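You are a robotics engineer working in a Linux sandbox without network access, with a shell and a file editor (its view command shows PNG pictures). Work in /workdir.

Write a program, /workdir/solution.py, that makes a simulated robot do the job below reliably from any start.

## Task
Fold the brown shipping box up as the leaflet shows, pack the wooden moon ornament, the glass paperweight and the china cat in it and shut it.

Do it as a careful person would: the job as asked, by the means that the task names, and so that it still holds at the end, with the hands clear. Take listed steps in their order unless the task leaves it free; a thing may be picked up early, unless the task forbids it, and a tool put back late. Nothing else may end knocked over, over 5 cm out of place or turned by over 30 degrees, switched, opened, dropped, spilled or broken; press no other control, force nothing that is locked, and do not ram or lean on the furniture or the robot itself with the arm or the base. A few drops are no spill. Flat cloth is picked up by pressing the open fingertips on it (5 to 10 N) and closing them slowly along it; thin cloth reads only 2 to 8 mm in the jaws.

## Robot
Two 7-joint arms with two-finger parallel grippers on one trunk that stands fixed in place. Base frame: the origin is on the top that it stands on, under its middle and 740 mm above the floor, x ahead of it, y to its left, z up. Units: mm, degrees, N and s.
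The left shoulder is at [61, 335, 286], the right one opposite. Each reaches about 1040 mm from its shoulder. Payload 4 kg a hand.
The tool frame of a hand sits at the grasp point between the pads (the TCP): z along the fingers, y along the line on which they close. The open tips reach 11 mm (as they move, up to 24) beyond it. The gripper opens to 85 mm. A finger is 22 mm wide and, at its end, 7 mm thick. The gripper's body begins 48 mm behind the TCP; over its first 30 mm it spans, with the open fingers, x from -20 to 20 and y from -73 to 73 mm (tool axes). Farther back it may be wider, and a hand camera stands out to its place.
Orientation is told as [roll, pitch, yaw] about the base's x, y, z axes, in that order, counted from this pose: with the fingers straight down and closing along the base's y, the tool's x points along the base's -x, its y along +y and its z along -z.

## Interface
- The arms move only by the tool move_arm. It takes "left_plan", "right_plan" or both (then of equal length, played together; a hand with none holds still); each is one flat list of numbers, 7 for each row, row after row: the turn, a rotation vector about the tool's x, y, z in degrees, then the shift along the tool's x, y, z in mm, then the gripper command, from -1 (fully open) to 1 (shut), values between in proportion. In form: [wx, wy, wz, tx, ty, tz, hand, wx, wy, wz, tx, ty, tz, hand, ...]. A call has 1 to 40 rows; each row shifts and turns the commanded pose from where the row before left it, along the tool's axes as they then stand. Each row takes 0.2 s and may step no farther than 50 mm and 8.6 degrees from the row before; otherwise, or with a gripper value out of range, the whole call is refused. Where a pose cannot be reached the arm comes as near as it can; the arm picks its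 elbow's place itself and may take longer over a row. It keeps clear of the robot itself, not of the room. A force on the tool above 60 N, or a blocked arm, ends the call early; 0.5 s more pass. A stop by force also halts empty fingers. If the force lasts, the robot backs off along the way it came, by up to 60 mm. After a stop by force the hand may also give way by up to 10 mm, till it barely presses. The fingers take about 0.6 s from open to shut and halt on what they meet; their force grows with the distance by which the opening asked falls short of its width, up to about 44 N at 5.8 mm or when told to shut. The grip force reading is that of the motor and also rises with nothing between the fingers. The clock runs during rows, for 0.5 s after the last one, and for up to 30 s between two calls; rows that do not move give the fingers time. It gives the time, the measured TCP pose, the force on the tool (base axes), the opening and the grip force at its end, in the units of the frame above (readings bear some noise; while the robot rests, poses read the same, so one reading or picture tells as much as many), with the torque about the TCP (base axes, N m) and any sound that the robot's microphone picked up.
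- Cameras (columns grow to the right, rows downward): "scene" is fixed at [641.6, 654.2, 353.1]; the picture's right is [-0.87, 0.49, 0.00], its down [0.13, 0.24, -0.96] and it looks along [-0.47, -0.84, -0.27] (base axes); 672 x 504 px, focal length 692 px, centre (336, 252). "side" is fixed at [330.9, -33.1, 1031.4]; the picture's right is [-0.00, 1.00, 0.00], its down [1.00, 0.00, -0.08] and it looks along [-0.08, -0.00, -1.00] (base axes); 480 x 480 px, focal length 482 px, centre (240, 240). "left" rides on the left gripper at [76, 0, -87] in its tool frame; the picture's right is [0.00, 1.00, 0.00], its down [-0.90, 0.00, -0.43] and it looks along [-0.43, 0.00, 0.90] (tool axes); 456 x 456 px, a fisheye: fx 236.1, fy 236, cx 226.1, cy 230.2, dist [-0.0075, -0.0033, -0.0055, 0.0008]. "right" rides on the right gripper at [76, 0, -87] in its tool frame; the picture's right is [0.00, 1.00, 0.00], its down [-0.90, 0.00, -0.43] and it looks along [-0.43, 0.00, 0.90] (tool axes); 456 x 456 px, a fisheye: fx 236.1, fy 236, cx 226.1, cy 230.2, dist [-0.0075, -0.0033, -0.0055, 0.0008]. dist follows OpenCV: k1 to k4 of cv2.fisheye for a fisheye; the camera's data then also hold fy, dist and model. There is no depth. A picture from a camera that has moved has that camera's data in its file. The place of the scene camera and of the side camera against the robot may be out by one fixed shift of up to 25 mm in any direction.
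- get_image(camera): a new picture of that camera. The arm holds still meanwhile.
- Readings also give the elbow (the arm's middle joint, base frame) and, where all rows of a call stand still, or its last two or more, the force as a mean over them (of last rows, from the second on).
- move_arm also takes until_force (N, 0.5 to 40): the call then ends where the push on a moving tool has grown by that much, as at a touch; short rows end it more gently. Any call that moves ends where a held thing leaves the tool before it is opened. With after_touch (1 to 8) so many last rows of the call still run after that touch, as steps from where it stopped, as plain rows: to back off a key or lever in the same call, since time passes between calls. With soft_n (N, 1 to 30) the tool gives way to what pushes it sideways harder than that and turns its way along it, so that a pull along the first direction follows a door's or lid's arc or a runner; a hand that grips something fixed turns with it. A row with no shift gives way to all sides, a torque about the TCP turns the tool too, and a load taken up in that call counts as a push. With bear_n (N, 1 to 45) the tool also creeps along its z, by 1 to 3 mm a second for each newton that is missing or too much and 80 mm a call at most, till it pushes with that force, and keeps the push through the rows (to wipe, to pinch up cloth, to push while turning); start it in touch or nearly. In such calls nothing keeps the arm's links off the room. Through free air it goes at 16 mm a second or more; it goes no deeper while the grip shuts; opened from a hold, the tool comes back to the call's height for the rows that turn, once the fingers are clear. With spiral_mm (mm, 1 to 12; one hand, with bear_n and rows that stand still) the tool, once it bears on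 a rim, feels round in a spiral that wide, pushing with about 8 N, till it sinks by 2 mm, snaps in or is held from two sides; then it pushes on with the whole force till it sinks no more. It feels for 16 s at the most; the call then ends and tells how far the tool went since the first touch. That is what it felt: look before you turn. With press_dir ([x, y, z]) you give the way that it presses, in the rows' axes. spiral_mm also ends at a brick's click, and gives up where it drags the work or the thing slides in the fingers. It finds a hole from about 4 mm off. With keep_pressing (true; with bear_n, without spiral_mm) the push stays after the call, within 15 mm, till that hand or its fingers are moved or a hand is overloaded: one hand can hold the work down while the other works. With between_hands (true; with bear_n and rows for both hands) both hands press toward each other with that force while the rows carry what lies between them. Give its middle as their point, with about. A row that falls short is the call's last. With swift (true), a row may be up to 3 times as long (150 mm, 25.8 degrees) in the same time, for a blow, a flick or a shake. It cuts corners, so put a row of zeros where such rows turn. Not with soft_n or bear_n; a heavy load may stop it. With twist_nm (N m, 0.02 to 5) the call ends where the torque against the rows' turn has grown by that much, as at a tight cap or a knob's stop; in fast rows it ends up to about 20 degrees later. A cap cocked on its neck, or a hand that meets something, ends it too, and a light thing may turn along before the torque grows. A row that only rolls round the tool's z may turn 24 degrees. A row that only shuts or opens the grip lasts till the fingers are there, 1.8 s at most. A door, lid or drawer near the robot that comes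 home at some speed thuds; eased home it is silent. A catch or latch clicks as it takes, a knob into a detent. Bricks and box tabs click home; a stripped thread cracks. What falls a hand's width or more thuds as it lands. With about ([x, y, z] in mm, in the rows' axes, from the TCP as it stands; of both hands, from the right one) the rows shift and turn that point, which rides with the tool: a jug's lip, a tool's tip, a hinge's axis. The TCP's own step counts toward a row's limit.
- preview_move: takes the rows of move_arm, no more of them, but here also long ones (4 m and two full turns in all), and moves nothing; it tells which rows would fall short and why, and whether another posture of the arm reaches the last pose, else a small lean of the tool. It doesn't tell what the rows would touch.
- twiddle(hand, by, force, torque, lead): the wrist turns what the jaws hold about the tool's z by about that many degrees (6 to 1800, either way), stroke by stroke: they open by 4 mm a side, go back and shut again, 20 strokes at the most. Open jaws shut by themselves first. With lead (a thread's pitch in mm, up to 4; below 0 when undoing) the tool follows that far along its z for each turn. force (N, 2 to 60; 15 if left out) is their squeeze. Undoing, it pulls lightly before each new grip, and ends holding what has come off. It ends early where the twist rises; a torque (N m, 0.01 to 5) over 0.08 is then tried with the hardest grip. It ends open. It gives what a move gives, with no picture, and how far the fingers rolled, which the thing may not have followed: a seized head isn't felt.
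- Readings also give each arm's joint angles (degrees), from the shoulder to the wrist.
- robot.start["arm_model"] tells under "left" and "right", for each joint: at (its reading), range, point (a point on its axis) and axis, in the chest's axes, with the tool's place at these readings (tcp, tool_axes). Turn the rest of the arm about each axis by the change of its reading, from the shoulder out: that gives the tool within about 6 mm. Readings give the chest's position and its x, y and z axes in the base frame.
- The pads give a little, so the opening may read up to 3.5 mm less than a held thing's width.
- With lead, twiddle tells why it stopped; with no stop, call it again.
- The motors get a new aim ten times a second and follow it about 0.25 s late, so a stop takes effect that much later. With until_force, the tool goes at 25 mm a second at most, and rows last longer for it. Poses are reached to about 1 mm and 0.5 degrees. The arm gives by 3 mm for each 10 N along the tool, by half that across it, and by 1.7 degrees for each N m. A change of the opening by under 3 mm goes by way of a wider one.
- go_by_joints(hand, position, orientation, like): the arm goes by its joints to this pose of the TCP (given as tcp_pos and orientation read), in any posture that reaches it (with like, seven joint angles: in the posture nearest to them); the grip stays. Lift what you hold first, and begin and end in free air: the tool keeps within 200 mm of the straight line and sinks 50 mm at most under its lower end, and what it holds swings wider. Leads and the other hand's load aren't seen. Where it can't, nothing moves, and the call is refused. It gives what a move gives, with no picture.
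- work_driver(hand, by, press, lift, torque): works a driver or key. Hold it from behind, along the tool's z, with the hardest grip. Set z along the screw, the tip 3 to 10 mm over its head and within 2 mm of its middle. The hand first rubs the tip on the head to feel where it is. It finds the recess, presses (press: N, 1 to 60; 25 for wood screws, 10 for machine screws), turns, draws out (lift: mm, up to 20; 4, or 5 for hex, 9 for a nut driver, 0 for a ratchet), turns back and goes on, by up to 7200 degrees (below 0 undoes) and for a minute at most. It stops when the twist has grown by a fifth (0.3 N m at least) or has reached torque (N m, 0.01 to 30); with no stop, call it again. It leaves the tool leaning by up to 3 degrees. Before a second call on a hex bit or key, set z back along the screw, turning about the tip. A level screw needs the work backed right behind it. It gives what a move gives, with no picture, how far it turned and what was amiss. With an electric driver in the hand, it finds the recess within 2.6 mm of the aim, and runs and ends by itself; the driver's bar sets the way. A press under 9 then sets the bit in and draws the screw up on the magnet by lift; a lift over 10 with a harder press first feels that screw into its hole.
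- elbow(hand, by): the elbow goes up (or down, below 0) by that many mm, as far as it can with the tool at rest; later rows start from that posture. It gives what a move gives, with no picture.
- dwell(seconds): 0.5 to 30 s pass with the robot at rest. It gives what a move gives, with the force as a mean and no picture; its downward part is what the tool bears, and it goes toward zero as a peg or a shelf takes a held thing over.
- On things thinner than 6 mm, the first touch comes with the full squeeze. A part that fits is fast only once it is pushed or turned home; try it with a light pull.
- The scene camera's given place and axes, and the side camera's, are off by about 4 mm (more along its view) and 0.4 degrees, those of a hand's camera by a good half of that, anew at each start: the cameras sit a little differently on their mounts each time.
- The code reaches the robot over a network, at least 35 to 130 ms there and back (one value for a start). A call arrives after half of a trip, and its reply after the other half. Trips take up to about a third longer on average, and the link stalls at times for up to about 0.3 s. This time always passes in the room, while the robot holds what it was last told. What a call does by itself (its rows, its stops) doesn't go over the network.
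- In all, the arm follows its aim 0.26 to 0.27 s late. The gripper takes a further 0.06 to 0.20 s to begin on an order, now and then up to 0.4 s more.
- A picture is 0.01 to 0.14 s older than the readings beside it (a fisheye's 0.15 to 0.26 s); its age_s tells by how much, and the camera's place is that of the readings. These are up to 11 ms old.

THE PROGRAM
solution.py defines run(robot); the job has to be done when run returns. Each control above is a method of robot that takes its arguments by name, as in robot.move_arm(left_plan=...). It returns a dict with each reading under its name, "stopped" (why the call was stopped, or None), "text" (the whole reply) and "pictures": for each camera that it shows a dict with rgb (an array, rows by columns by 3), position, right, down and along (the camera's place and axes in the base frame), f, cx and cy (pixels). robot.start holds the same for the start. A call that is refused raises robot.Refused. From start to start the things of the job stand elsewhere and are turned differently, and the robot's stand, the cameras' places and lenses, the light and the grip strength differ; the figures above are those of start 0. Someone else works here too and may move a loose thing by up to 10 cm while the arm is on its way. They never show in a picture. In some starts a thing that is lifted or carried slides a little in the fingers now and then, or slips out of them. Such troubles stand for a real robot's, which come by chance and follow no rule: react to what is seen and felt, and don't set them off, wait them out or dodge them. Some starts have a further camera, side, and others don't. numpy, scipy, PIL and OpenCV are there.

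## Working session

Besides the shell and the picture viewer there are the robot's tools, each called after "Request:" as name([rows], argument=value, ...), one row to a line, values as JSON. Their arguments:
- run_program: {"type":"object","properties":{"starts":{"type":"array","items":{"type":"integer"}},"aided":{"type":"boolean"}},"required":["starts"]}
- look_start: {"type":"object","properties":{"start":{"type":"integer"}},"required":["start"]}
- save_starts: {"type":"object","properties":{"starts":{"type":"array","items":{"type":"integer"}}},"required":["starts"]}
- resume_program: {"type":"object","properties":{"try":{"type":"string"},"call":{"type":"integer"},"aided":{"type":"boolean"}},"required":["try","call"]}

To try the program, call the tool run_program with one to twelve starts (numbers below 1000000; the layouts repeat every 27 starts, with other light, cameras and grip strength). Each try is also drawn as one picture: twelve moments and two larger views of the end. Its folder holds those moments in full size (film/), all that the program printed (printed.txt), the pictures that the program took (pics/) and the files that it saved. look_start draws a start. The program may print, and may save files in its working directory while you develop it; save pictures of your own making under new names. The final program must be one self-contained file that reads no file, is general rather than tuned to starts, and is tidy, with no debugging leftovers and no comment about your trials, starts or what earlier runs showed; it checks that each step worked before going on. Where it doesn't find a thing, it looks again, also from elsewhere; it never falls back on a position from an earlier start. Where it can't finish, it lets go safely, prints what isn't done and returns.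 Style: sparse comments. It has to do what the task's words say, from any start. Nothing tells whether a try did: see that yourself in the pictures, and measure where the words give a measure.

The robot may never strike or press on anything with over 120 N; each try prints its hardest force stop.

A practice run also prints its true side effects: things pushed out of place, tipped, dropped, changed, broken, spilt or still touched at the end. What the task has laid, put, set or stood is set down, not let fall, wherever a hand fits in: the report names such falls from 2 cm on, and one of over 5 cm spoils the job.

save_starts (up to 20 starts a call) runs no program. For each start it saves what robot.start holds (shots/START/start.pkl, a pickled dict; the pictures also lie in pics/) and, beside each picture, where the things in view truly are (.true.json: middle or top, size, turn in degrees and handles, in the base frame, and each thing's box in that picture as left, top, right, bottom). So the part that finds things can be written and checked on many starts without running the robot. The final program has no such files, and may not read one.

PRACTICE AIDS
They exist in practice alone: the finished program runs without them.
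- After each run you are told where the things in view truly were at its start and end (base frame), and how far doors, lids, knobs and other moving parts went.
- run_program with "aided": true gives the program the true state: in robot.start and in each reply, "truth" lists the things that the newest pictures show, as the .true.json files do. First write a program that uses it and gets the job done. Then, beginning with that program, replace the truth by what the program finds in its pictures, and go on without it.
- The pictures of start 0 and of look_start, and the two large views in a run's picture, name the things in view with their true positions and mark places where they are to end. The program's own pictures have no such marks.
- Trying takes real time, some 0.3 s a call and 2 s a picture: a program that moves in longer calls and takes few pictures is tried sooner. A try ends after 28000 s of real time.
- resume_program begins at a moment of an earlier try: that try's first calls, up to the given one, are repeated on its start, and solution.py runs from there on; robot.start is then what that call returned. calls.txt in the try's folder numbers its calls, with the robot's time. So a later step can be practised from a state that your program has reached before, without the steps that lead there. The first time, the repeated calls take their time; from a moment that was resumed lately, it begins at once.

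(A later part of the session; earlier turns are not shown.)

Request:
run_program(starts=[113,118,120,127,110,129,125,123,114,116,131,111], aided=true)

```text
start 113: the program ran to its end; ended at 1151 s after 717 calls; force stops 0; side effects: none; picture: runs/082_start113/film.png
truly, at the start (base frame, mm): brown shipping box middle [116.0, -145.0, 2.0], turned -179.0 degrees; wooden moon ornament middle [243.0, -515.0, 14.0], turned -164.0 degrees; brown shipping box inside top [116.0, -147.0, 3.0], turned -179.0 degrees; glass paperweight middle [32.0, -686.0, 16.0], turned -61.0 degrees; china cat middle [43.0, -596.0, 14.0], turned -55.0 degrees; leaflet middle [461.0, -280.0, 133.0], turned -102.0 degrees; brown shipping box left front ear middle [236.0, -42.0, 2.0], turned to -0.0 degrees (shut 90.0, open 0.0); brown shipping box left side middle [238.0, -143.0, 2.0], turned to 0.0 degrees (shut 90.0, open 0.0); brown shipping box left back ear middle [239.0, -242.0, 2.0], turned to 0.0 degrees (shut 90.0, open 0.0); brown shipping box left lid wing middle [230.0, -340.0, 2.0], turned to 0.0 degrees (shut 90.0, open 0.0); leaflet middle [474.0, -960.0, 133.0], turned -90.0 degrees; wide tower middle [195.0, -820.0, 47.0], turned -90.0 degrees; brown shipping box front wall middle [115.0, -46.0, 2.0], turned to -0.0 degrees (shut 90.0, open 0.0); tall tower middle [275.0, -895.0, 39.0], turned -90.0 degrees; brown shipping box wall top middle [114.0, -20.0, 2.0], turned to -0.0 degrees (shut 90.0, open 0.0); brown shipping box inner wall middle [114.0, 6.0, 2.0], turned to 0.0 degrees (shut 90.0, open 0.0)
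truly, at the end (base frame, mm): brown shipping box middle [283.0, 100.0, 2.0], turned 167.0 degrees; wooden moon ornament middle [344.0, 105.0, 17.0], turned 76.0 degrees; brown shipping box inside top [283.0, 98.0, 3.0], turned 167.0 degrees; glass paperweight middle [230.0, 132.0, 19.0], turned -34.0 degrees; china cat middle [277.0, 71.0, 17.0], turned 158.0 degrees; brown shipping box wall top middle [300.0, 171.0, 47.0], turned to 87.8 degrees (shut 90.0, open 0.0); leaflet middle [461.0, -280.0, 133.0], turned -102.0 degrees; brown shipping box lid middle [282.0, 95.0, 43.0], turned to 92.3 degrees (shut 90.0, open 0.0); brown shipping box inner wall middle [299.0, 167.0, 25.0], turned to 91.2 degrees (shut 90.0, open 0.0); brown shipping box front wall middle [300.0, 174.0, 24.0], turned to 89.3 degrees (shut 90.0, open 0.0); brown shipping box left front ear middle [368.0, 155.0, 24.0], turned to 89.6 degrees (shut 90.0, open 0.0); brown shipping box lid flap middle [297.0, 160.0, 23.0], turned to 100.2 degrees (shut 90.0, open 0.0); brown shipping box left lid wing middle [375.0, 75.0, 26.0], turned to 87.6 degrees (shut 90.0, open 0.0); brown shipping box right front ear middle [231.0, 187.0, 24.0], turned to 89.6 degrees (shut 90.0, open 0.0); brown shipping box left side middle [380.0, 77.0, 24.0], turned to 89.8 degrees (shut 90.0, open 0.0); brown shipping box right lid wing middle [190.0, 119.0, 26.0], turned to 87.6 degrees (shut 90.0, open 0.0)
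truly, parts that move: brown shipping box left front ear turns from 90 (shut) to 0 (open) degrees: -0 at the start, -50.5 to 150.7 on the way, 89.6 at the end; brown shipping box left side turns from 90 (shut) to 0 (open) degrees: 0 at the start, 0 to 152.2 on the way, 89.8 at the end; brown shipping box left back ear turns from 90 (shut) to 0 (open) degrees: 0 at the start, -50.4 to 154.9 on the way, 89.5 at the end; brown shipping box left lid wing turns from 90 (shut) to 0 (open) degrees: 0 at the start, 0 to 104 on the way, 87.6 at the end; brown shipping box front wall turns from 90 (shut) to 0 (open) degrees: -0 at the start, -0 to 90.7 on the way, 89.3 at the end; brown shipping box wall top turns from 90 (shut) to 0 (open) degrees: -0 at the start, -0.1 to 96.4 on the way, 87.8 at the end; brown shipping box inner wall turns from 90 (shut) to 0 (open) degrees: 0 at the start, 0 to 109.5 on the way, 91.2 at the end; brown shipping box back wall turns from 90 (shut) to 0 (open) degrees: -0 at the start, -0.2 to 89.4 on the way, 89.4 at the end
The box is folded, packed and shut.

start 118: the program ran to its end; ended at 1451 s after 887 calls; force stops 0; side effects: none; picture: runs/082_start118/film.png
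truly, at the start (base frame, mm): brown shipping box middle [60.0, -170.0, 2.0], turned -166.0 degrees; wooden moon ornament middle [203.0, -507.0, 14.0], turned 47.0 degrees; brown shipping box inside top [60.0, -171.0, 3.0], turned -166.0 degrees; glass paperweight middle [90.0, -595.0, 16.0], turned 66.0 degrees; china cat middle [-13.0, -582.0, 14.0], turned 134.0 degrees; leaflet middle [389.0, -129.0, 133.0], turned -77.0 degrees; brown shipping box left front ear middle [154.0, -42.0, 2.0], turned to -0.0 degrees (shut 90.0, open 0.0); brown shipping box left side middle [178.0, -141.0, 2.0], turned to 0.0 degrees (shut 90.0, open 0.0); brown shipping box left lid wing middle [215.0, -334.0, 2.0], turned to 0.0 degrees (shut 90.0, open 0.0); brown shipping box left back ear middle [201.0, -237.0, 2.0], turned to 0.0 degrees (shut 90.0, open 0.0); brown shipping box lid flap middle [127.0, -444.0, 2.0], turned to 0.0 degrees (shut 90.0, open 0.0); brown shipping box front wall middle [36.0, -73.0, 2.0], turned to -0.0 degrees (shut 90.0, open 0.0); brown shipping box wall top middle [30.0, -48.0, 2.0], turned to -0.0 degrees (shut 90.0, open 0.0); brown shipping box inner wall middle [24.0, -23.0, 2.0], turned to 0.0 degrees (shut 90.0, open 0.0); brown shipping box lid middle [106.0, -357.0, 2.0], turned to 0.0 degrees (shut 90.0, open 0.0)
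truly, at the end (base frame, mm): brown shipping box middle [262.0, 244.0, 2.0], turned -164.0 degrees; wooden moon ornament middle [313.0, 275.0, 17.0], turned 105.0 degrees; brown shipping box inside top [262.0, 243.0, 3.0], turned -164.0 degrees; glass paperweight middle [210.0, 248.0, 19.0], turned 24.0 degrees; china cat middle [267.0, 214.0, 17.0], turned 176.0 degrees; leaflet middle [389.0, -129.0, 133.0], turned -77.0 degrees; brown shipping box lid middle [263.0, 240.0, 43.0], turned to 92.5 degrees (shut 90.0, open 0.0); brown shipping box left back ear middle [353.0, 194.0, 24.0], turned to 89.8 degrees (shut 90.0, open 0.0); brown shipping box back wall middle [283.0, 171.0, 24.0], turned to 90.3 degrees (shut 90.0, open 0.0); brown shipping box left lid wing middle [354.0, 268.0, 26.0], turned to 87.6 degrees (shut 90.0, open 0.0); brown shipping box left side middle [357.0, 271.0, 24.0], turned to 89.9 degrees (shut 90.0, open 0.0); brown shipping box right back ear middle [211.0, 154.0, 24.0], turned to 89.8 degrees (shut 90.0, open 0.0); brown shipping box wall top middle [242.0, 315.0, 47.0], turned to 90.9 degrees (shut 90.0, open 0.0); brown shipping box right lid wing middle [171.0, 216.0, 26.0], turned to 87.6 degrees (shut 90.0, open 0.0); brown shipping box lid flap middle [245.0, 305.0, 22.0], turned to 99.1 degrees (shut 90.0, open 0.0); brown shipping box left front ear middle [310.0, 334.0, 24.0], turned to 89.6 degrees (shut 90.0, open 0.0)
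truly, parts that move: brown shipping box left front ear turns from 90 (shut) to 0 (open) degrees: -0 at the start, -46.6 to 154.3 on the way, 89.6 at the end; brown shipping box left side turns from 90 (shut) to 0 (open) degrees: 0 at the start, 0 to 151.1 on the way, 89.9 at the end; brown shipping box left lid wing turns from 90 (shut) to 0 (open) degrees: 0 at the start, 0 to 108.2 on the way, 87.6 at the end; brown shipping box left back ear turns from 90 (shut) to 0 (open) degrees: 0 at the start, -46.5 to 145 on the way, 89.8 at the end; brown shipping box lid flap turns from 90 (shut) to 0 (open) degrees: 0 at the start, 0 to 172 on the way, 99.1 at the end; brown shipping box front wall turns from 90 (shut) to 0 (open) degrees: -0 at the start, -0 to 90.7 on the way, 89.4 at the end; brown shipping box wall top turns from 90 (shut) to 0 (open) degrees: -0 at the start, -0 to 97 on the way, 90.9 at the end; brown shipping box inner wall turns from 90 (shut) to 0 (open) degrees: 0 at the start, 0 to 109.3 on the way, 88.2 at the end
While packing the glass paperweight: stopped in row 10 (right hand): the held thing left the tool; the commanded pose is now the measured one.
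While packing the china cat: stopped in row 10 (right hand): the held thing left the tool; the commanded pose is now the measured one.
The box is folded, packed and shut.

start 120: the program ran to its end; ended at 1292 s after 819 calls; force stops 1, the hardest at 60 N; side effects: none; picture: runs/082_start120/film.png
truly, at the start (base frame, mm): brown shipping box middle [106.0, -154.0, 2.0], turned 179.0 degrees; wooden moon ornament middle [295.0, -585.0, 14.0], turned 103.0 degrees; brown shipping box inside top [106.0, -156.0, 3.0], turned 179.0 degrees; glass paperweight middle [135.0, -581.0, 16.0], turned -175.0 degrees; china cat middle [49.0, -558.0, 14.0], turned -64.0 degrees; brown shipping box left front ear middle [229.0, -53.0, 2.0], turned to -0.0 degrees (shut 90.0, open 0.0); leaflet middle [391.0, -297.0, 133.0], turned -94.0 degrees; brown shipping box left side middle [228.0, -155.0, 2.0], turned to 0.0 degrees (shut 90.0, open 0.0); brown shipping box wall top middle [108.0, -29.0, 2.0], turned to -0.0 degrees (shut 90.0, open 0.0); brown shipping box inner wall middle [108.0, -3.0, 2.0], turned to 0.0 degrees (shut 90.0, open 0.0); brown shipping box front wall middle [107.0, -55.0, 2.0], turned to -0.0 degrees (shut 90.0, open 0.0); brown shipping box left back ear middle [227.0, -254.0, 2.0], turned to 0.0 degrees (shut 90.0, open 0.0); brown shipping box left lid wing middle [216.0, -351.0, 2.0], turned to 0.0 degrees (shut 90.0, open 0.0); brown shipping box back wall middle [105.0, -253.0, 2.0], turned to -0.0 degrees (shut 90.0, open 0.0); brown shipping box lid flap middle [103.0, -437.0, 2.0], turned to 0.0 degrees (shut 90.0, open 0.0)
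truly, at the end (base frame, mm): brown shipping box middle [257.0, 74.0, 2.0], turned -1.0 degrees; brown shipping box inside top [257.0, 75.0, 3.0], turned -1.0 degrees; glass paperweight middle [311.0, 54.0, 19.0], turned 55.0 degrees; china cat middle [260.0, 105.0, 17.0], turned -8.0 degrees; leaflet middle [391.0, -297.0, 133.0], turned -94.0 degrees; brown shipping box right back ear middle [333.0, 145.0, 24.0], turned to 90.0 degrees (shut 90.0, open 0.0); brown shipping box lid middle [257.0, 78.0, 43.0], turned to 92.3 degrees (shut 90.0, open 0.0); brown shipping box back wall middle [259.0, 150.0, 24.0], turned to 90.5 degrees (shut 90.0, open 0.0); brown shipping box right lid wing middle [353.0, 74.0, 26.0], turned to 87.6 degrees (shut 90.0, open 0.0); brown shipping box right side middle [356.0, 72.0, 24.0], turned to 89.4 degrees (shut 90.0, open 0.0); brown shipping box wall top middle [256.0, 0.0, 47.0], turned to 84.8 degrees (shut 90.0, open 0.0); brown shipping box left back ear middle [185.0, 148.0, 24.0], turned to 90.0 degrees (shut 90.0, open 0.0); brown shipping box right front ear middle [326.0, -1.0, 24.0], turned to 89.6 degrees (shut 90.0, open 0.0); brown shipping box inner wall middle [256.0, 4.0, 25.0], turned to 94.3 degrees (shut 90.0, open 0.0); brown shipping box front wall middle [256.0, -3.0, 24.0], turned to 89.4 degrees (shut 90.0, open 0.0); brown shipping box lid flap middle [256.0, 10.0, 22.0], turned to 97.2 degrees (shut 90.0, open 0.0)
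truly, parts that move: brown shipping box left front ear turns from 90 (shut) to 0 (open) degrees: -0 at the start, -46 to 155.9 on the way, 89.6 at the end; brown shipping box left side turns from 90 (shut) to 0 (open) degrees: 0 at the start, 0 to 150.9 on the way, 89.4 at the end; brown shipping box wall top turns from 90 (shut) to 0 (open) degrees: -0 at the start, -0.2 to 97.2 on the way, 84.8 at the end; brown shipping box inner wall turns from 90 (shut) to 0 (open) degrees: 0 at the start, 0 to 110.5 on the way, 94.3 at the end; brown shipping box front wall turns from 90 (shut) to 0 (open) degrees: -0 at the start, -0.1 to 90.7 on the way, 89.4 at the end; brown shipping box left back ear turns from 90 (shut) to 0 (open) degrees: 0 at the start, -45.9 to 154.6 on the way, 90 at the end; brown shipping box left lid wing turns from 90 (shut) to 0 (open) degrees: 0 at the start, 0 to 103.5 on the way, 87.6 at the end; brown shipping box back wall turns from 90 (shut) to 0 (open) degrees: -0 at the start, -0.4 to 90.6 on the way, 90.5 at the end
While packing the china cat: stopped in row 4 (right hand): the force on the tool passed its limit at 60 N (the readings are from after the stop); the commanded pose is now the measured one.
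The box is folded, packed and shut.

start 127: the program ran to its end; ended at 1253 s after 827 calls; force stops 0; side effects: none; picture: runs/082_start127/film.png
truly, at the start (base frame, mm): brown shipping box middle [107.0, -170.0, 2.0], turned 167.0 degrees; wooden moon ornament middle [119.0, -602.0, 14.0], turned 57.0 degrees; brown shipping box inside top [107.0, -172.0, 3.0], turned 167.0 degrees; glass paperweight middle [27.0, -689.0, 16.0], turned -34.0 degrees; china cat middle [231.0, -552.0, 14.0], turned -31.0 degrees; wide tower middle [195.0, -820.0, 47.0], turned -90.0 degrees; model tree middle [115.0, -820.0, 22.0], turned -90.0 degrees; tall tower middle [275.0, -895.0, 39.0], turned -90.0 degrees; short tower middle [195.0, -895.0, 28.0], turned -90.0 degrees; large dome middle [115.0, -895.0, 30.0], turned -90.0 degrees; small dome middle [35.0, -895.0, 26.0], turned -90.0 degrees; large dome middle [115.0, -970.0, 30.0], turned -90.0 degrees; leaflet middle [403.0, -212.0, 133.0], turned -93.0 degrees; small dome middle [35.0, -970.0, 26.0], turned -90.0 degrees; leaflet middle [474.0, -960.0, 133.0], turned -90.0 degrees; brown shipping box left front ear middle [248.0, -97.0, 2.0], turned to -0.0 degrees (shut 90.0, open 0.0)
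truly, at the end (base frame, mm): brown shipping box middle [419.0, 220.0, 2.0], turned 110.0 degrees; wooden moon ornament middle [120.0, -604.0, 14.0], turned 44.0 degrees; brown shipping box inside top [417.0, 219.0, 3.0], turned 110.0 degrees; glass paperweight middle [27.0, -689.0, 16.0], turned -34.0 degrees; china cat middle [231.0, -552.0, 14.0], turned -31.0 degrees; brown shipping box lid flap middle [229.0, 151.0, 141.0], turned to 95.6 degrees (shut 90.0, open 0.0); brown shipping box lid middle [266.0, 165.0, 80.0], turned to 0.4 degrees (shut 90.0, open 0.0); brown shipping box left lid wing middle [308.0, 67.0, 92.0], turned to 48.5 degrees (shut 90.0, open 0.0); leaflet middle [403.0, -212.0, 133.0], turned -93.0 degrees; brown shipping box right lid wing middle [236.0, 266.0, 91.0], turned to 47.7 degrees (shut 90.0, open 0.0); brown shipping box left back ear middle [375.0, 126.0, 24.0], turned to 89.2 degrees (shut 90.0, open 0.0); brown shipping box back wall middle [331.0, 188.0, 17.0], turned to 42.1 degrees (shut 90.0, open 0.0); brown shipping box right back ear middle [324.0, 264.0, 24.0], turned to 87.8 degrees (shut 90.0, open 0.0); brown shipping box wall top middle [488.0, 245.0, 47.0], turned to 87.4 degrees (shut 90.0, open 0.0); brown shipping box left side middle [452.0, 127.0, 24.0], turned to 89.7 degrees (shut 90.0, open 0.0); brown shipping box right side middle [385.0, 313.0, 24.0], turned to 89.3 degrees (shut 90.0, open 0.0)
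truly, parts that move: brown shipping box left front ear turns from 90 (shut) to 0 (open) degrees: -0 at the start, -56.6 to 150.9 on the way, 89.6 at the end; brown shipping box left lid wing turns from 90 (shut) to 0 (open) degrees: 0 at the start, 0 to 92.2 on the way, 48.5 at the end; brown shipping box left back ear turns from 90 (shut) to 0 (open) degrees: 0 at the start, -56.6 to 156.2 on the way, 89.2 at the end; brown shipping box lid turns from 90 (shut) to 0 (open) degrees: 0 at the start, -0.8 to 10.1 on the way, 0.4 at the end; brown shipping box left side turns from 90 (shut) to 0 (open) degrees: 0 at the start, 0 to 153.9 on the way, 89.7 at the end; brown shipping box lid flap turns from 90 (shut) to 0 (open) degrees: 0 at the start, 0 to 172 on the way, 95.6 at the end; brown shipping box back wall turns from 90 (shut) to 0 (open) degrees: -0 at the start, -0.3 to 88.3 on the way, 42.1 at the end; brown shipping box front wall turns from 90 (shut) to 0 (open) degrees: -0 at the start, -0.1 to 90.7 on the way, 89.3 at the end
While packing the wooden moon ornament: there is no free way for the hands.
While packing the wooden moon ornament: there is no free way for the hands.
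While packing the wooden moon ornament: there is no free way for the hands.
While packing the wooden moon ornament: there is no free way for the hands.
While packing the wooden moon ornament: there is no free way for the hands.
While packing the wooden moon ornament: there is no free way for the hands.
While packing the wooden moon ornament: there is no free way for the hands.
While packing the wooden moon ornament: there is no free way for the hands.
Stopped, as repeated tries failed. Not done: packing the wooden moon ornament, packing the glass paperweight, packing the china cat, creasing the lid, tucking the wings in, shutting the lid.

start 110: the program ran to its end; ended at 1402 s after 932 calls; force stops 0; side effects: none; picture: runs/082_start110/film.png
truly, at the start (base frame, mm): brown shipping box middle [85.0, 160.0, 2.0], turned -9.0 degrees; wooden moon ornament middle [144.0, 540.0, 14.0], turned 73.0 degrees; brown shipping box inside top [85.0, 161.0, 3.0], turned -9.0 degrees; glass paperweight middle [3.0, 535.0, 16.0], turned -38.0 degrees; china cat middle [76.0, 652.0, 14.0], turned -77.0 degrees; brown shipping box right front ear middle [189.0, 40.0, 2.0], turned to -0.0 degrees (shut 90.0, open 0.0); brown shipping box right side middle [205.0, 141.0, 2.0], turned to 0.0 degrees (shut 90.0, open 0.0); brown shipping box right back ear middle [221.0, 238.0, 2.0], turned to 0.0 degrees (shut 90.0, open 0.0); brown shipping box front wall middle [70.0, 62.0, 2.0], turned to -0.0 degrees (shut 90.0, open 0.0); brown shipping box wall top middle [66.0, 36.0, 2.0], turned to -0.0 degrees (shut 90.0, open 0.0); brown shipping box inner wall middle [62.0, 11.0, 2.0], turned to 0.0 degrees (shut 90.0, open 0.0); brown shipping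 box right lid wing middle [226.0, 336.0, 2.0], turned to 0.0 degrees (shut 90.0, open 0.0); brown shipping box back wall middle [101.0, 258.0, 2.0], turned to -0.0 degrees (shut 90.0, open 0.0)
truly, at the end (base frame, mm): brown shipping box middle [78.0, -175.0, 2.0], turned 16.0 degrees; wooden moon ornament middle [28.0, -208.0, 17.0], turned 16.0 degrees; brown shipping box inside top [77.0, -173.0, 3.0], turned 16.0 degrees; glass paperweight middle [136.0, -177.0, 19.0], turned -97.0 degrees; china cat middle [68.0, -149.0, 17.0], turned 175.0 degrees; brown shipping box right side middle [173.0, -148.0, 24.0], turned to 89.4 degrees (shut 90.0, open 0.0); brown shipping box right lid wing middle [169.0, -146.0, 26.0], turned to 87.6 degrees (shut 90.0, open 0.0); brown shipping box right front ear middle [166.0, -226.0, 24.0], turned to 89.6 degrees (shut 90.0, open 0.0); brown shipping box wall top middle [98.0, -245.0, 47.0], turned to 83.0 degrees (shut 90.0, open 0.0); brown shipping box right back ear middle [129.0, -84.0, 24.0], turned to 90.0 degrees (shut 90.0, open 0.0); brown shipping box lid middle [76.0, -170.0, 43.0], turned to 92.1 degrees (shut 90.0, open 0.0); brown shipping box inner wall middle [97.0, -242.0, 25.0], turned to 96.1 degrees (shut 90.0, open 0.0); brown shipping box front wall middle [99.0, -249.0, 24.0], turned to 89.4 degrees (shut 90.0, open 0.0); brown shipping box lid flap middle [95.0, -236.0, 22.0], turned to 97.1 degrees (shut 90.0, open 0.0); brown shipping box back wall middle [57.0, -101.0, 24.0], turned to 90.5 degrees (shut 90.0, open 0.0)
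truly, parts that move: brown shipping box right front ear turns from 90 (shut) to 0 (open) degrees: -0 at the start, -45.8 to 158.8 on the way, 89.6 at the end; brown shipping box right side turns from 90 (shut) to 0 (open) degrees: 0 at the start, 0 to 150.9 on the way, 89.4 at the end; brown shipping box right back ear turns from 90 (shut) to 0 (open) degrees: 0 at the start, -45.7 to 148.3 on the way, 90 at the end; brown shipping box front wall turns from 90 (shut) to 0 (open) degrees: -0 at the start, -0 to 90.8 on the way, 89.4 at the end; brown shipping box wall top turns from 90 (shut) to 0 (open) degrees: -0 at the start, -0.3 to 94.5 on the way, 83 at the end; brown shipping box inner wall turns from 90 (shut) to 0 (open) degrees: 0 at the start, 0 to 109.2 on the way, 96.1 at the end; brown shipping box right lid wing turns from 90 (shut) to 0 (open) degrees: 0 at the start, 0 to 107.3 on the way, 87.6 at the end; brown shipping box back wall turns from 90 (shut) to 0 (open) degrees: -0 at the start, -0.7 to 90.6 on the way, 90.5 at the end
While locking the front: the inner wall would not come to the front.
The box is folded, packed and shut.

start 129: the program ran to its end; ended at 1044 s after 643 calls; force stops 0; side effects: none; picture: runs/082_start129/film.png
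truly, at the start (base frame, mm): brown shipping box middle [199.0, 119.0, 2.0], turned -34.0 degrees; wooden moon ornament middle [104.0, 557.0, 14.0], turned 116.0 degrees; brown shipping box inside top [200.0, 121.0, 3.0], turned -34.0 degrees; glass paperweight middle [249.0, 530.0, 16.0], turned -83.0 degrees; china cat middle [314.0, 630.0, 14.0], turned 141.0 degrees; brown shipping box right side middle [300.0, 52.0, 2.0], turned to 0.0 degrees (shut 90.0, open 0.0); brown shipping box right back ear middle [355.0, 134.0, 2.0], turned to 0.0 degrees (shut 90.0, open 0.0); brown shipping box right front ear middle [244.0, -33.0, 2.0], turned to -0.0 degrees (shut 90.0, open 0.0); brown shipping box right lid wing middle [400.0, 221.0, 2.0], turned to 0.0 degrees (shut 90.0, open 0.0); brown shipping box back wall middle [254.0, 202.0, 2.0], turned to -0.0 degrees (shut 90.0, open 0.0); brown shipping box front wall middle [144.0, 37.0, 2.0], turned to -0.0 degrees (shut 90.0, open 0.0); brown shipping box wall top middle [130.0, 15.0, 2.0], turned to -0.0 degrees (shut 90.0, open 0.0); brown shipping box inner wall middle [116.0, -6.0, 2.0], turned to 0.0 degrees (shut 90.0, open 0.0); brown shipping box lid middle [306.0, 280.0, 2.0], turned to -0.0 degrees (shut 90.0, open 0.0); brown shipping box lid flap middle [355.0, 355.0, 2.0], turned to 0.0 degrees (shut 90.0, open 0.0); model tree middle [185.0, 820.0, 22.0], turned 90.0 degrees
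truly, at the end (base frame, mm): brown shipping box middle [253.0, 19.0, 2.0], turned 12.0 degrees; wooden moon ornament middle [204.0, -8.0, 17.0], turned 12.0 degrees; brown shipping box inside top [253.0, 21.0, 3.0], turned 12.0 degrees; glass paperweight middle [313.0, 14.0, 19.0], turned -73.0 degrees; china cat middle [248.0, 49.0, 17.0], turned 176.0 degrees; brown shipping box wall top middle [268.0, -53.0, 47.0], turned to 90.8 degrees (shut 90.0, open 0.0); brown shipping box right back ear middle [309.0, 106.0, 24.0], turned to 90.0 degrees (shut 90.0, open 0.0); brown shipping box back wall middle [237.0, 94.0, 24.0], turned to 90.5 degrees (shut 90.0, open 0.0); brown shipping box lid middle [252.0, 24.0, 43.0], turned to 92.3 degrees (shut 90.0, open 0.0); brown shipping box right lid wing middle [345.0, 42.0, 26.0], turned to 87.6 degrees (shut 90.0, open 0.0); brown shipping box front wall middle [269.0, -56.0, 24.0], turned to 89.3 degrees (shut 90.0, open 0.0); brown shipping box right front ear middle [337.0, -38.0, 24.0], turned to 89.6 degrees (shut 90.0, open 0.0); brown shipping box right side middle [350.0, 40.0, 24.0], turned to 89.7 degrees (shut 90.0, open 0.0); brown shipping box inner wall middle [268.0, -49.0, 24.0], turned to 88.3 degrees (shut 90.0, open 0.0); brown shipping box lid flap middle [266.0, -43.0, 22.0], turned to 97.5 degrees (shut 90.0, open 0.0); brown shipping box left front ear middle [199.0, -68.0, 24.0], turned to 89.6 degrees (shut 90.0, open 0.0)
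truly, parts that move: brown shipping box right side turns from 90 (shut) to 0 (open) degrees: 0 at the start, 0 to 154.4 on the way, 89.7 at the end; brown shipping box right back ear turns from 90 (shut) to 0 (open) degrees: 0 at the start, -58.3 to 149.4 on the way, 90 at the end; brown shipping box right front ear turns from 90 (shut) to 0 (open) degrees: -0 at the start, -58.3 to 148.8 on the way, 89.6 at the end; brown shipping box right lid wing turns from 90 (shut) to 0 (open) degrees: 0 at the start, 0 to 109 on the way, 87.6 at the end; brown shipping box back wall turns from 90 (shut) to 0 (open) degrees: -0 at the start, -0.3 to 90.6 on the way, 90.5 at the end; brown shipping box front wall turns from 90 (shut) to 0 (open) degrees: -0 at the start, -0 to 90.7 on the way, 89.3 at the end; brown shipping box wall top turns from 90 (shut) to 0 (open) degrees: -0 at the start, -0 to 95.6 on the way, 90.8 at the end; brown shipping box inner wall turns from 90 (shut) to 0 (open) degrees: 0 at the start, 0 to 109.1 on the way, 88.3 at the end
The box is folded, packed and shut.

start 125: the program ran to its end; ended at 1071 s after 608 calls; force stops 1, the hardest at 60 N; side effects: none; picture: runs/082_start125/film.png
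truly, at the start (base frame, mm): brown shipping box middle [184.0, 147.0, 2.0], turned -10.0 degrees; wooden moon ornament middle [158.0, 597.0, 14.0], turned -8.0 degrees; brown shipping box inside top [184.0, 149.0, 3.0], turned -10.0 degrees; glass paperweight middle [352.0, 532.0, 16.0], turned -74.0 degrees; china cat middle [261.0, 494.0, 14.0], turned 14.0 degrees; brown shipping box right front ear middle [286.0, 26.0, 2.0], turned to -0.0 degrees (shut 90.0, open 0.0); brown shipping box right side middle [304.0, 127.0, 2.0], turned to 0.0 degrees (shut 90.0, open 0.0); brown shipping box right back ear middle [321.0, 224.0, 2.0], turned to 0.0 degrees (shut 90.0, open 0.0); brown shipping box front wall middle [167.0, 50.0, 2.0], turned to -0.0 degrees (shut 90.0, open 0.0); brown shipping box wall top middle [163.0, 24.0, 2.0], turned to -0.0 degrees (shut 90.0, open 0.0); brown shipping box inner wall middle [158.0, -1.0, 2.0], turned to 0.0 degrees (shut 90.0, open 0.0); brown shipping box right lid wing middle [328.0, 322.0, 2.0], turned to 0.0 degrees (shut 90.0, open 0.0); brown shipping box lid flap middle [232.0, 426.0, 2.0], turned to 0.0 degrees (shut 90.0, open 0.0); brown shipping box back wall middle [201.0, 245.0, 2.0], turned to -0.0 degrees (shut 90.0, open 0.0); brown shipping box lid middle [217.0, 338.0, 2.0], turned to 0.0 degrees (shut 90.0, open 0.0); brown shipping box left front ear middle [47.0, 68.0, 2.0], turned to -0.0 degrees (shut 90.0, open 0.0)
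truly, at the end (base frame, mm): brown shipping box middle [275.0, 39.0, 2.0], turned 11.0 degrees; wooden moon ornament middle [227.0, 11.0, 17.0], turned 11.0 degrees; brown shipping box inside top [274.0, 41.0, 3.0], turned 11.0 degrees; glass paperweight middle [335.0, 32.0, 19.0], turned -67.0 degrees; china cat middle [266.0, 70.0, 17.0], turned 3.0 degrees; brown shipping box right back ear middle [334.0, 125.0, 24.0], turned to 90.0 degrees (shut 90.0, open 0.0); brown shipping box wall top middle [288.0, -33.0, 47.0], turned to 84.1 degrees (shut 90.0, open 0.0); brown shipping box lid middle [274.0, 44.0, 43.0], turned to 92.0 degrees (shut 90.0, open 0.0); brown shipping box back wall middle [261.0, 114.0, 24.0], turned to 90.5 degrees (shut 90.0, open 0.0); brown shipping box right lid wing middle [368.0, 59.0, 26.0], turned to 87.6 degrees (shut 90.0, open 0.0); brown shipping box right side middle [372.0, 58.0, 24.0], turned to 89.8 degrees (shut 90.0, open 0.0); brown shipping box front wall middle [289.0, -36.0, 24.0], turned to 89.4 degrees (shut 90.0, open 0.0); brown shipping box inner wall middle [288.0, -29.0, 25.0], turned to 94.9 degrees (shut 90.0, open 0.0); brown shipping box right front ear middle [358.0, -20.0, 24.0], turned to 89.6 degrees (shut 90.0, open 0.0); brown shipping box lid flap middle [287.0, -23.0, 22.0], turned to 97.6 degrees (shut 90.0, open 0.0); brown shipping box left back ear middle [189.0, 98.0, 24.0], turned to 90.0 degrees (shut 90.0, open 0.0)
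truly, parts that move: brown shipping box right front ear turns from 90 (shut) to 0 (open) degrees: -0 at the start, -55.2 to 150.7 on the way, 89.6 at the end; brown shipping box right side turns from 90 (shut) to 0 (open) degrees: 0 at the start, 0 to 153.5 on the way, 89.8 at the end; brown shipping box right back ear turns from 90 (shut) to 0 (open) degrees: 0 at the start, -55.2 to 152.1 on the way, 90 at the end; brown shipping box front wall turns from 90 (shut) to 0 (open) degrees: -0 at the start, -0.5 to 90.8 on the way, 89.4 at the end; brown shipping box wall top turns from 90 (shut) to 0 (open) degrees: -0 at the start, -0.1 to 96.6 on the way, 84.1 at the end; brown shipping box inner wall turns from 90 (shut) to 0 (open) degrees: 0 at the start, 0 to 109.7 on the way, 94.9 at the end; brown shipping box right lid wing turns from 90 (shut) to 0 (open) degrees: 0 at the start, 0 to 105.4 on the way, 87.6 at the end; brown shipping box lid flap turns from 90 (shut) to 0 (open) degrees: 0 at the start, 0 to 172 on the way, 97.6 at the end
While folding the right side up: stopped in row 5 (right hand): the force on the tool passed its limit at 60 N (the readings are from after the stop); the commanded pose is now the measured one.
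The box is folded, packed and shut.

start 123: the program ran to its end; ended at 1317 s after 773 calls; force stops 0; side effects: none; picture: runs/082_start123/film.png
truly, at the start (base frame, mm): brown shipping box middle [164.0, 118.0, 2.0], turned 173.0 degrees; wooden moon ornament middle [-3.0, -199.0, 14.0], turned -25.0 degrees; brown shipping box inside top [164.0, 116.0, 3.0], turned 173.0 degrees; glass paperweight middle [205.0, -239.0, 16.0], turned 160.0 degrees; china cat middle [153.0, -369.0, 14.0], turned 79.0 degrees; leaflet middle [497.0, 61.0, 133.0], turned -98.0 degrees; leaflet middle [474.0, -660.0, 133.0], turned -90.0 degrees; brown shipping box left back ear middle [273.0, 5.0, 2.0], turned to 0.0 degrees (shut 90.0, open 0.0); brown shipping box left lid wing middle [251.0, -90.0, 2.0], turned to 0.0 degrees (shut 90.0, open 0.0); brown shipping box left side middle [285.0, 103.0, 2.0], turned to 0.0 degrees (shut 90.0, open 0.0); tall tower middle [275.0, -595.0, 39.0], turned -90.0 degrees; brown shipping box back wall middle [152.0, 19.0, 2.0], turned to -0.0 degrees (shut 90.0, open 0.0); brown shipping box lid middle [141.0, -74.0, 2.0], turned to 0.0 degrees (shut 90.0, open 0.0); brown shipping box left front ear middle [297.0, 204.0, 2.0], turned to -0.0 degrees (shut 90.0, open 0.0); brown shipping box lid flap middle [130.0, -163.0, 2.0], turned to 0.0 degrees (shut 90.0, open 0.0); wide tower middle [195.0, -520.0, 47.0], turned -90.0 degrees
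truly, at the end (base frame, mm): brown shipping box middle [279.0, 334.0, 2.0], turned -143.0 degrees; wooden moon ornament middle [315.0, 382.0, 17.0], turned -53.0 degrees; brown shipping box inside top [280.0, 333.0, 3.0], turned -143.0 degrees; glass paperweight middle [225.0, 311.0, 19.0], turned -76.0 degrees; china cat middle [297.0, 308.0, 17.0], turned -74.0 degrees; leaflet middle [497.0, 61.0, 133.0], turned -98.0 degrees; brown shipping box right back ear middle [263.0, 231.0, 24.0], turned to 90.1 degrees (shut 90.0, open 0.0); brown shipping box back wall middle [324.0, 273.0, 24.0], turned to 90.5 degrees (shut 90.0, open 0.0); brown shipping box lid middle [282.0, 330.0, 44.0], turned to 91.6 degrees (shut 90.0, open 0.0); brown shipping box left back ear middle [382.0, 319.0, 24.0], turned to 90.0 degrees (shut 90.0, open 0.0); brown shipping box right lid wing middle [204.0, 275.0, 27.0], turned to 87.6 degrees (shut 90.0, open 0.0); brown shipping box right side middle [199.0, 275.0, 24.0], turned to 89.6 degrees (shut 90.0, open 0.0); brown shipping box wall top middle [235.0, 393.0, 47.0], turned to 88.4 degrees (shut 90.0, open 0.0); brown shipping box left lid wing middle [357.0, 389.0, 27.0], turned to 87.5 degrees (shut 90.0, open 0.0); brown shipping box left side middle [359.0, 393.0, 24.0], turned to 89.3 degrees (shut 90.0, open 0.0); brown shipping box lid flap middle [241.0, 385.0, 23.0], turned to 99.3 degrees (shut 90.0, open 0.0)
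truly, parts that move: brown shipping box left back ear turns from 90 (shut) to 0 (open) degrees: 0 at the start, -51.3 to 153.7 on the way, 90 at the end; brown shipping box left lid wing turns from 90 (shut) to 0 (open) degrees: 0 at the start, 0 to 106 on the way, 87.5 at the end; brown shipping box left side turns from 90 (shut) to 0 (open) degrees: 0 at the start, 0 to 152.5 on the way, 89.3 at the end; brown shipping box back wall turns from 90 (shut) to 0 (open) degrees: -0 at the start, -0.3 to 90.6 on the way, 90.5 at the end; brown shipping box lid turns from 90 (shut) to 0 (open) degrees: 0 at the start, -0.8 to 91.6 on the way, 91.6 at the end; brown shipping box left front ear turns from 90 (shut) to 0 (open) degrees: -0 at the start, -51.3 to 149.8 on the way, 89.6 at the end; brown shipping box lid flap turns from 90 (shut) to 0 (open) degrees: 0 at the start, 0 to 172 on the way, 99.3 at the end; brown shipping box front wall turns from 90 (shut) to 0 (open) degrees: -0 at the start, -0.1 to 90.6 on the way, 89.3 at the end
The box is folded, packed and shut.

start 114: the program ran to its end; ended at 1190 s after 706 calls; force stops 0; side effects: none; picture: runs/082_start114/film.png
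truly, at the start (base frame, mm): brown shipping box middle [250.0, 250.0, 2.0], turned -177.0 degrees; wooden moon ornament middle [255.0, -220.0, 14.0], turned -137.0 degrees; brown shipping box inside top [251.0, 248.0, 3.0], turned -177.0 degrees; glass paperweight middle [101.0, -130.0, 16.0], turned -104.0 degrees; china cat middle [-6.0, -211.0, 14.0], turned 166.0 degrees; leaflet middle [503.0, 151.0, 133.0], turned -94.0 degrees; brown shipping box left back ear middle [377.0, 158.0, 2.0], turned to 0.0 degrees (shut 90.0, open 0.0); brown shipping box left side middle [372.0, 257.0, 2.0], turned to 0.0 degrees (shut 90.0, open 0.0); brown shipping box left lid wing middle [373.0, 60.0, 2.0], turned to 0.0 degrees (shut 90.0, open 0.0); brown shipping box left front ear middle [366.0, 358.0, 2.0], turned to -0.0 degrees (shut 90.0, open 0.0); brown shipping box back wall middle [256.0, 151.0, 2.0], turned to -0.0 degrees (shut 90.0, open 0.0); brown shipping box lid middle [261.0, 57.0, 2.0], turned to 0.0 degrees (shut 90.0, open 0.0); brown shipping box front wall middle [245.0, 349.0, 2.0], turned to -0.0 degrees (shut 90.0, open 0.0); brown shipping box wall top middle [244.0, 375.0, 2.0], turned to -0.0 degrees (shut 90.0, open 0.0); brown shipping box inner wall middle [242.0, 400.0, 2.0], turned to 0.0 degrees (shut 90.0, open 0.0); brown shipping box lid flap middle [266.0, -32.0, 2.0], turned to 0.0 degrees (shut 90.0, open 0.0)
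truly, at the end (base frame, mm): brown shipping box middle [272.0, 239.0, 2.0], turned 92.0 degrees; wooden moon ornament middle [291.0, 186.0, 17.0], turned -87.0 degrees; brown shipping box inside top [270.0, 239.0, 3.0], turned 92.0 degrees; glass paperweight middle [284.0, 294.0, 19.0], turned 90.0 degrees; china cat middle [241.0, 240.0, 17.0], turned 76.0 degrees; brown shipping box wall top middle [345.0, 243.0, 47.0], turned to 85.2 degrees (shut 90.0, open 0.0); leaflet middle [503.0, 151.0, 133.0], turned -94.0 degrees; brown shipping box lid middle [266.0, 239.0, 43.0], turned to 92.7 degrees (shut 90.0, open 0.0); brown shipping box left front ear middle [348.0, 172.0, 24.0], turned to 89.6 degrees (shut 90.0, open 0.0); brown shipping box left lid wing middle [272.0, 144.0, 26.0], turned to 87.6 degrees (shut 90.0, open 0.0); brown shipping box left side middle [276.0, 140.0, 24.0], turned to 89.8 degrees (shut 90.0, open 0.0); brown shipping box inner wall middle [341.0, 242.0, 25.0], turned to 93.8 degrees (shut 90.0, open 0.0); brown shipping box front wall middle [348.0, 243.0, 24.0], turned to 89.4 degrees (shut 90.0, open 0.0); brown shipping box lid flap middle [333.0, 242.0, 22.0], turned to 100.6 degrees (shut 90.0, open 0.0); brown shipping box left back ear middle [201.0, 163.0, 24.0], turned to 89.6 degrees (shut 90.0, open 0.0); brown shipping box right front ear middle [342.0, 313.0, 24.0], turned to 89.6 degrees (shut 90.0, open 0.0)
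truly, parts that move: brown shipping box left back ear turns from 90 (shut) to 0 (open) degrees: 0 at the start, -53.3 to 153.4 on the way, 89.6 at the end; brown shipping box left side turns from 90 (shut) to 0 (open) degrees: 0 at the start, 0 to 153 on the way, 89.8 at the end; brown shipping box left lid wing turns from 90 (shut) to 0 (open) degrees: 0 at the start, 0 to 91.9 on the way, 87.6 at the end; brown shipping box left front ear turns from 90 (shut) to 0 (open) degrees: -0 at the start, -53.3 to 152.2 on the way, 89.6 at the end; brown shipping box back wall turns from 90 (shut) to 0 (open) degrees: -0 at the start, -0.3 to 89.9 on the way, 89.9 at the end; brown shipping box lid turns from 90 (shut) to 0 (open) degrees: 0 at the start, -0.7 to 92.7 on the way, 92.7 at the end; brown shipping box front wall turns from 90 (shut) to 0 (open) degrees: -0 at the start, -0 to 90.7 on the way, 89.4 at the end; brown shipping box wall top turns from 90 (shut) to 0 (open) degrees: -0 at the start, -0.1 to 97.6 on the way, 85.2 at the end
While packing the china cat: it was moved.
The box is folded, packed and shut.

start 116: the program ran to its end; ended at 1516 s after 863 calls; force stops 0; side effects: none; picture: runs/082_start116/film.png
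truly, at the start (base frame, mm): brown shipping box middle [30.0, 165.0, 2.0], turned 175.0 degrees; wooden moon ornament middle [168.0, -156.0, 14.0], turned -3.0 degrees; brown shipping box inside top [29.0, 163.0, 3.0], turned 175.0 degrees; glass paperweight middle [27.0, -187.0, 16.0], turned 34.0 degrees; china cat middle [242.0, -130.0, 14.0], turned -100.0 degrees; leaflet middle [376.0, 149.0, 133.0], turned -100.0 degrees; brown shipping box left front ear middle [160.0, 255.0, 2.0], turned to -0.0 degrees (shut 90.0, open 0.0); brown shipping box left side middle [151.0, 154.0, 2.0], turned to 0.0 degrees (shut 90.0, open 0.0)
truly, at the end (base frame, mm): brown shipping box middle [217.0, -179.0, 2.0], turned 130.0 degrees; wooden moon ornament middle [265.0, -215.0, 17.0], turned -51.0 degrees; brown shipping box inside top [216.0, -181.0, 3.0], turned 130.0 degrees; glass paperweight middle [197.0, -130.0, 19.0], turned -49.0 degrees; china cat middle [192.0, -199.0, 17.0], turned -57.0 degrees; leaflet middle [376.0, 149.0, 133.0], turned -100.0 degrees; brown shipping box wall top middle [273.0, -132.0, 47.0], turned to 81.5 degrees (shut 90.0, open 0.0); brown shipping box left front ear middle [319.0, -187.0, 24.0], turned to 89.6 degrees (shut 90.0, open 0.0); brown shipping box lid middle [213.0, -182.0, 45.0], turned to 90.9 degrees (shut 90.0, open 0.0); brown shipping box inner wall middle [270.0, -135.0, 25.0], turned to 97.5 degrees (shut 90.0, open 0.0); brown shipping box front wall middle [276.0, -130.0, 24.0], turned to 89.4 degrees (shut 90.0, open 0.0); brown shipping box lid flap middle [266.0, -138.0, 25.0], turned to 96.9 degrees (shut 90.0, open 0.0); brown shipping box left lid wing middle [276.0, -254.0, 28.0], turned to 87.5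 degrees (shut 90.0, open 0.0); brown shipping box left side middle [281.0, -256.0, 24.0], turned to 89.2 degrees (shut 90.0, open 0.0); brown shipping box right front ear middle [228.0, -78.0, 24.0], turned to 89.6 degrees (shut 90.0, open 0.0); brown shipping box left back ear middle [208.0, -283.0, 24.0], turned to 90.0 degrees (shut 90.0, open 0.0)
truly, parts that move: brown shipping box left front ear turns from 90 (shut) to 0 (open) degrees: -0 at the start, -48.9 to 167.7 on the way, 89.6 at the end; brown shipping box left side turns from 90 (shut) to 0 (open) degrees: 0 at the start, 0 to 151.7 on the way, 89.2 at the end; brown shipping box left back ear turns from 90 (shut) to 0 (open) degrees: 0 at the start, -48.9 to 150.1 on the way, 90 at the end; brown shipping box left lid wing turns from 90 (shut) to 0 (open) degrees: 0 at the start, 0 to 101.9 on the way, 87.5 at the end; brown shipping box lid flap turns from 90 (shut) to 0 (open) degrees: 0 at the start, 0 to 168.2 on the way, 96.9 at the end; brown shipping box lid turns from 90 (shut) to 0 (open) degrees: 0 at the start, -0.8 to 90.9 on the way, 90.9 at the end; brown shipping box back wall turns from 90 (shut) to 0 (open) degrees: -0 at the start, -0.5 to 90.5 on the way, 90.5 at the end; brown shipping box right lid wing turns from 90 (shut) to 0 (open) degrees: 0 at the start, 0 to 98.6 on the way, 87.5 at the end
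The box is folded, packed and shut.

start 131: the program ran to its end; ended at 1658 s after 1002 calls; force stops 0; side effects: none; picture: runs/082_start131/film.png
truly, at the start (base frame, mm): brown shipping box middle [10.0, 166.0, 2.0], turned -173.0 degrees; wooden moon ornament middle [216.0, -253.0, 14.0], turned -92.0 degrees; brown shipping box inside top [10.0, 164.0, 3.0], turned -173.0 degrees; glass paperweight middle [237.0, -141.0, 16.0], turned 67.0 degrees; china cat middle [77.0, -180.0, 14.0], turned 15.0 degrees; leaflet middle [359.0, 133.0, 133.0], turned -87.0 degrees; leaflet middle [424.0, -610.0, 133.0], turned -90.0 degrees; brown shipping box left back ear middle [142.0, 82.0, 2.0], turned to 0.0 degrees (shut 90.0, open 0.0); brown shipping box left lid wing middle [144.0, -16.0, 2.0], turned to 0.0 degrees (shut 90.0, open 0.0); brown shipping box left side middle [131.0, 180.0, 2.0], turned to 0.0 degrees (shut 90.0, open 0.0); tall tower middle [225.0, -545.0, 39.0], turned -90.0 degrees
truly, at the end (base frame, mm): brown shipping box middle [218.0, -186.0, 2.0], turned 132.0 degrees; wooden moon ornament middle [268.0, -216.0, 17.0], turned -48.0 degrees; brown shipping box inside top [217.0, -187.0, 3.0], turned 132.0 degrees; glass paperweight middle [195.0, -134.0, 19.0], turned -127.0 degrees; china cat middle [194.0, -203.0, 17.0], turned -57.0 degrees; leaflet middle [361.0, 134.0, 133.0], turned -87.0 degrees; brown shipping box wall top middle [273.0, -137.0, 47.0], turned to 83.1 degrees (shut 90.0, open 0.0); brown shipping box left front ear middle [320.0, -189.0, 24.0], turned to 89.6 degrees (shut 90.0, open 0.0); brown shipping box lid middle [215.0, -189.0, 43.0], turned to 92.0 degrees (shut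 90.0, open 0.0); brown shipping box inner wall middle [270.0, -139.0, 25.0], turned to 96.0 degrees (shut 90.0, open 0.0); brown shipping box front wall middle [276.0, -134.0, 24.0], turned to 89.4 degrees (shut 90.0, open 0.0); brown shipping box lid flap middle [265.0, -144.0, 22.0], turned to 99.0 degrees (shut 90.0, open 0.0); brown shipping box left lid wing middle [280.0, -258.0, 26.0], turned to 87.6 degrees (shut 90.0, open 0.0); brown shipping box left side middle [284.0, -259.0, 24.0], turned to 89.9 degrees (shut 90.0, open 0.0); brown shipping box right front ear middle [226.0, -84.0, 24.0], turned to 89.6 degrees (shut 90.0, open 0.0); brown shipping box left back ear middle [213.0, -289.0, 24.0], turned to 89.9 degrees (shut 90.0, open 0.0)
truly, parts that move: brown shipping box left back ear turns from 90 (shut) to 0 (open) degrees: 0 at the start, -58.1 to 152.6 on the way, 89.9 at the end; brown shipping box left lid wing turns from 90 (shut) to 0 (open) degrees: 0 at the start, 0 to 94.8 on the way, 87.6 at the end; brown shipping box left side turns from 90 (shut) to 0 (open) degrees: 0 at the start, 0 to 154.4 on the way, 89.9 at the end; brown shipping box left front ear turns from 90 (shut) to 0 (open) degrees: -0 at the start, -58.1 to 169.2 on the way, 89.6 at the end; brown shipping box lid flap turns from 90 (shut) to 0 (open) degrees: 0 at the start, 0 to 171.8 on the way, 99 at the end; brown shipping box lid turns from 90 (shut) to 0 (open) degrees: 0 at the start, -0.8 to 92 on the way, 92 at the end; brown shipping box right lid wing turns from 90 (shut) to 0 (open) degrees: 0 at the start, 0 to 108.2 on the way, 87.6 at the end; brown shipping box back wall turns from 90 (shut) to 0 (open) degrees: -0 at the start, -0.5 to 90.6 on the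 way, 90.5 at the end
While setting the china cat aside: it was moved.
Looking again, as a pose was out of reach.
The box is folded, packed and shut.

start 111: the program ran to its end; ended at 1499 s after 842 calls; force stops 0; side effects: none; picture: runs/082_start111/film.png
truly, at the start (base frame, mm): brown shipping box middle [109.0, 180.0, 2.0], turned -179.0 degrees; wooden moon ornament middle [28.0, -228.0, 14.0], turned -98.0 degrees; brown shipping box inside top [109.0, 178.0, 3.0], turned -179.0 degrees; glass paperweight middle [127.0, -206.0, 16.0], turned -61.0 degrees; china cat middle [162.0, -316.0, 14.0], turned 48.0 degrees; leaflet middle [432.0, 49.0, 133.0], turned -78.0 degrees; leaflet middle [474.0, -660.0, 133.0], turned -90.0 degrees; tall tower middle [275.0, -595.0, 39.0], turned -90.0 degrees; wide tower middle [195.0, -520.0, 47.0], turned -90.0 degrees; short tower middle [195.0, -595.0, 28.0], turned -90.0 degrees; model tree middle [115.0, -520.0, 22.0], turned -90.0 degrees; brown shipping box left lid wing middle [223.0, -15.0, 2.0], turned to 0.0 degrees (shut 90.0, open 0.0); brown shipping box left back ear middle [231.0, 83.0, 2.0], turned to 0.0 degrees (shut 90.0, open 0.0)
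truly, at the end (base frame, mm): brown shipping box middle [216.0, -209.0, 2.0], turned -43.0 degrees; wooden moon ornament middle [162.0, -184.0, 17.0], turned -132.0 degrees; brown shipping box inside top [217.0, -208.0, 3.0], turned -43.0 degrees; glass paperweight middle [247.0, -262.0, 19.0], turned -108.0 degrees; china cat middle [235.0, -185.0, 17.0], turned -51.0 degrees; leaflet middle [432.0, 49.0, 133.0], turned -78.0 degrees; brown shipping box lid middle [219.0, -206.0, 43.0], turned to 92.8 degrees (shut 90.0, open 0.0); brown shipping box right back ear middle [320.0, -206.0, 24.0], turned to 89.6 degrees (shut 90.0, open 0.0); brown shipping box back wall middle [268.0, -153.0, 24.0], turned to 90.0 degrees (shut 90.0, open 0.0); brown shipping box right lid wing middle [287.0, -272.0, 26.0], turned to 87.6 degrees (shut 90.0, open 0.0); brown shipping box right side middle [288.0, -277.0, 24.0], turned to 89.9 degrees (shut 90.0, open 0.0); brown shipping box left back ear middle [212.0, -105.0, 24.0], turned to 89.6 degrees (shut 90.0, open 0.0); brown shipping box wall top middle [166.0, -263.0, 46.0], turned to 93.3 degrees (shut 90.0, open 0.0); brown shipping box left lid wing middle [149.0, -142.0, 26.0], turned to 87.6 degrees (shut 90.0, open 0.0); brown shipping box right front ear middle [217.0, -311.0, 24.0], turned to 89.6 degrees (shut 90.0, open 0.0); brown shipping box lid flap middle [173.0, -255.0, 22.0], turned to 98.0 degrees (shut 90.0, open 0.0)
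truly, parts that move: brown shipping box left lid wing turns from 90 (shut) to 0 (open) degrees: 0 at the start, 0 to 104.6 on the way, 87.6 at the end; brown shipping box left back ear turns from 90 (shut) to 0 (open) degrees: 0 at the start, -46.4 to 148.8 on the way, 89.6 at the end; brown shipping box left side turns from 90 (shut) to 0 (open) degrees: 0 at the start, 0 to 151.1 on the way, 89.6 at the end; brown shipping box left front ear turns from 90 (shut) to 0 (open) degrees: -0 at the start, -46.5 to 149.5 on the way, 89.6 at the end; brown shipping box front wall turns from 90 (shut) to 0 (open) degrees: -0 at the start, -0.1 to 90.7 on the way, 89.4 at the end; brown shipping box lid flap turns from 90 (shut) to 0 (open) degrees: 0 at the start, 0 to 171.5 on the way, 98 at the end; brown shipping box back wall turns from 90 (shut) to 0 (open) degrees: -0 at the start, -0.4 to 90.6 on the way, 90 at the end; brown shipping box lid turns from 90 (shut) to 0 (open) degrees: 0 at the start, -0.7 to 92.8 on the way, 92.8 at the end
While setting the china cat aside: it was moved.
The box is folded, packed and shut.
```

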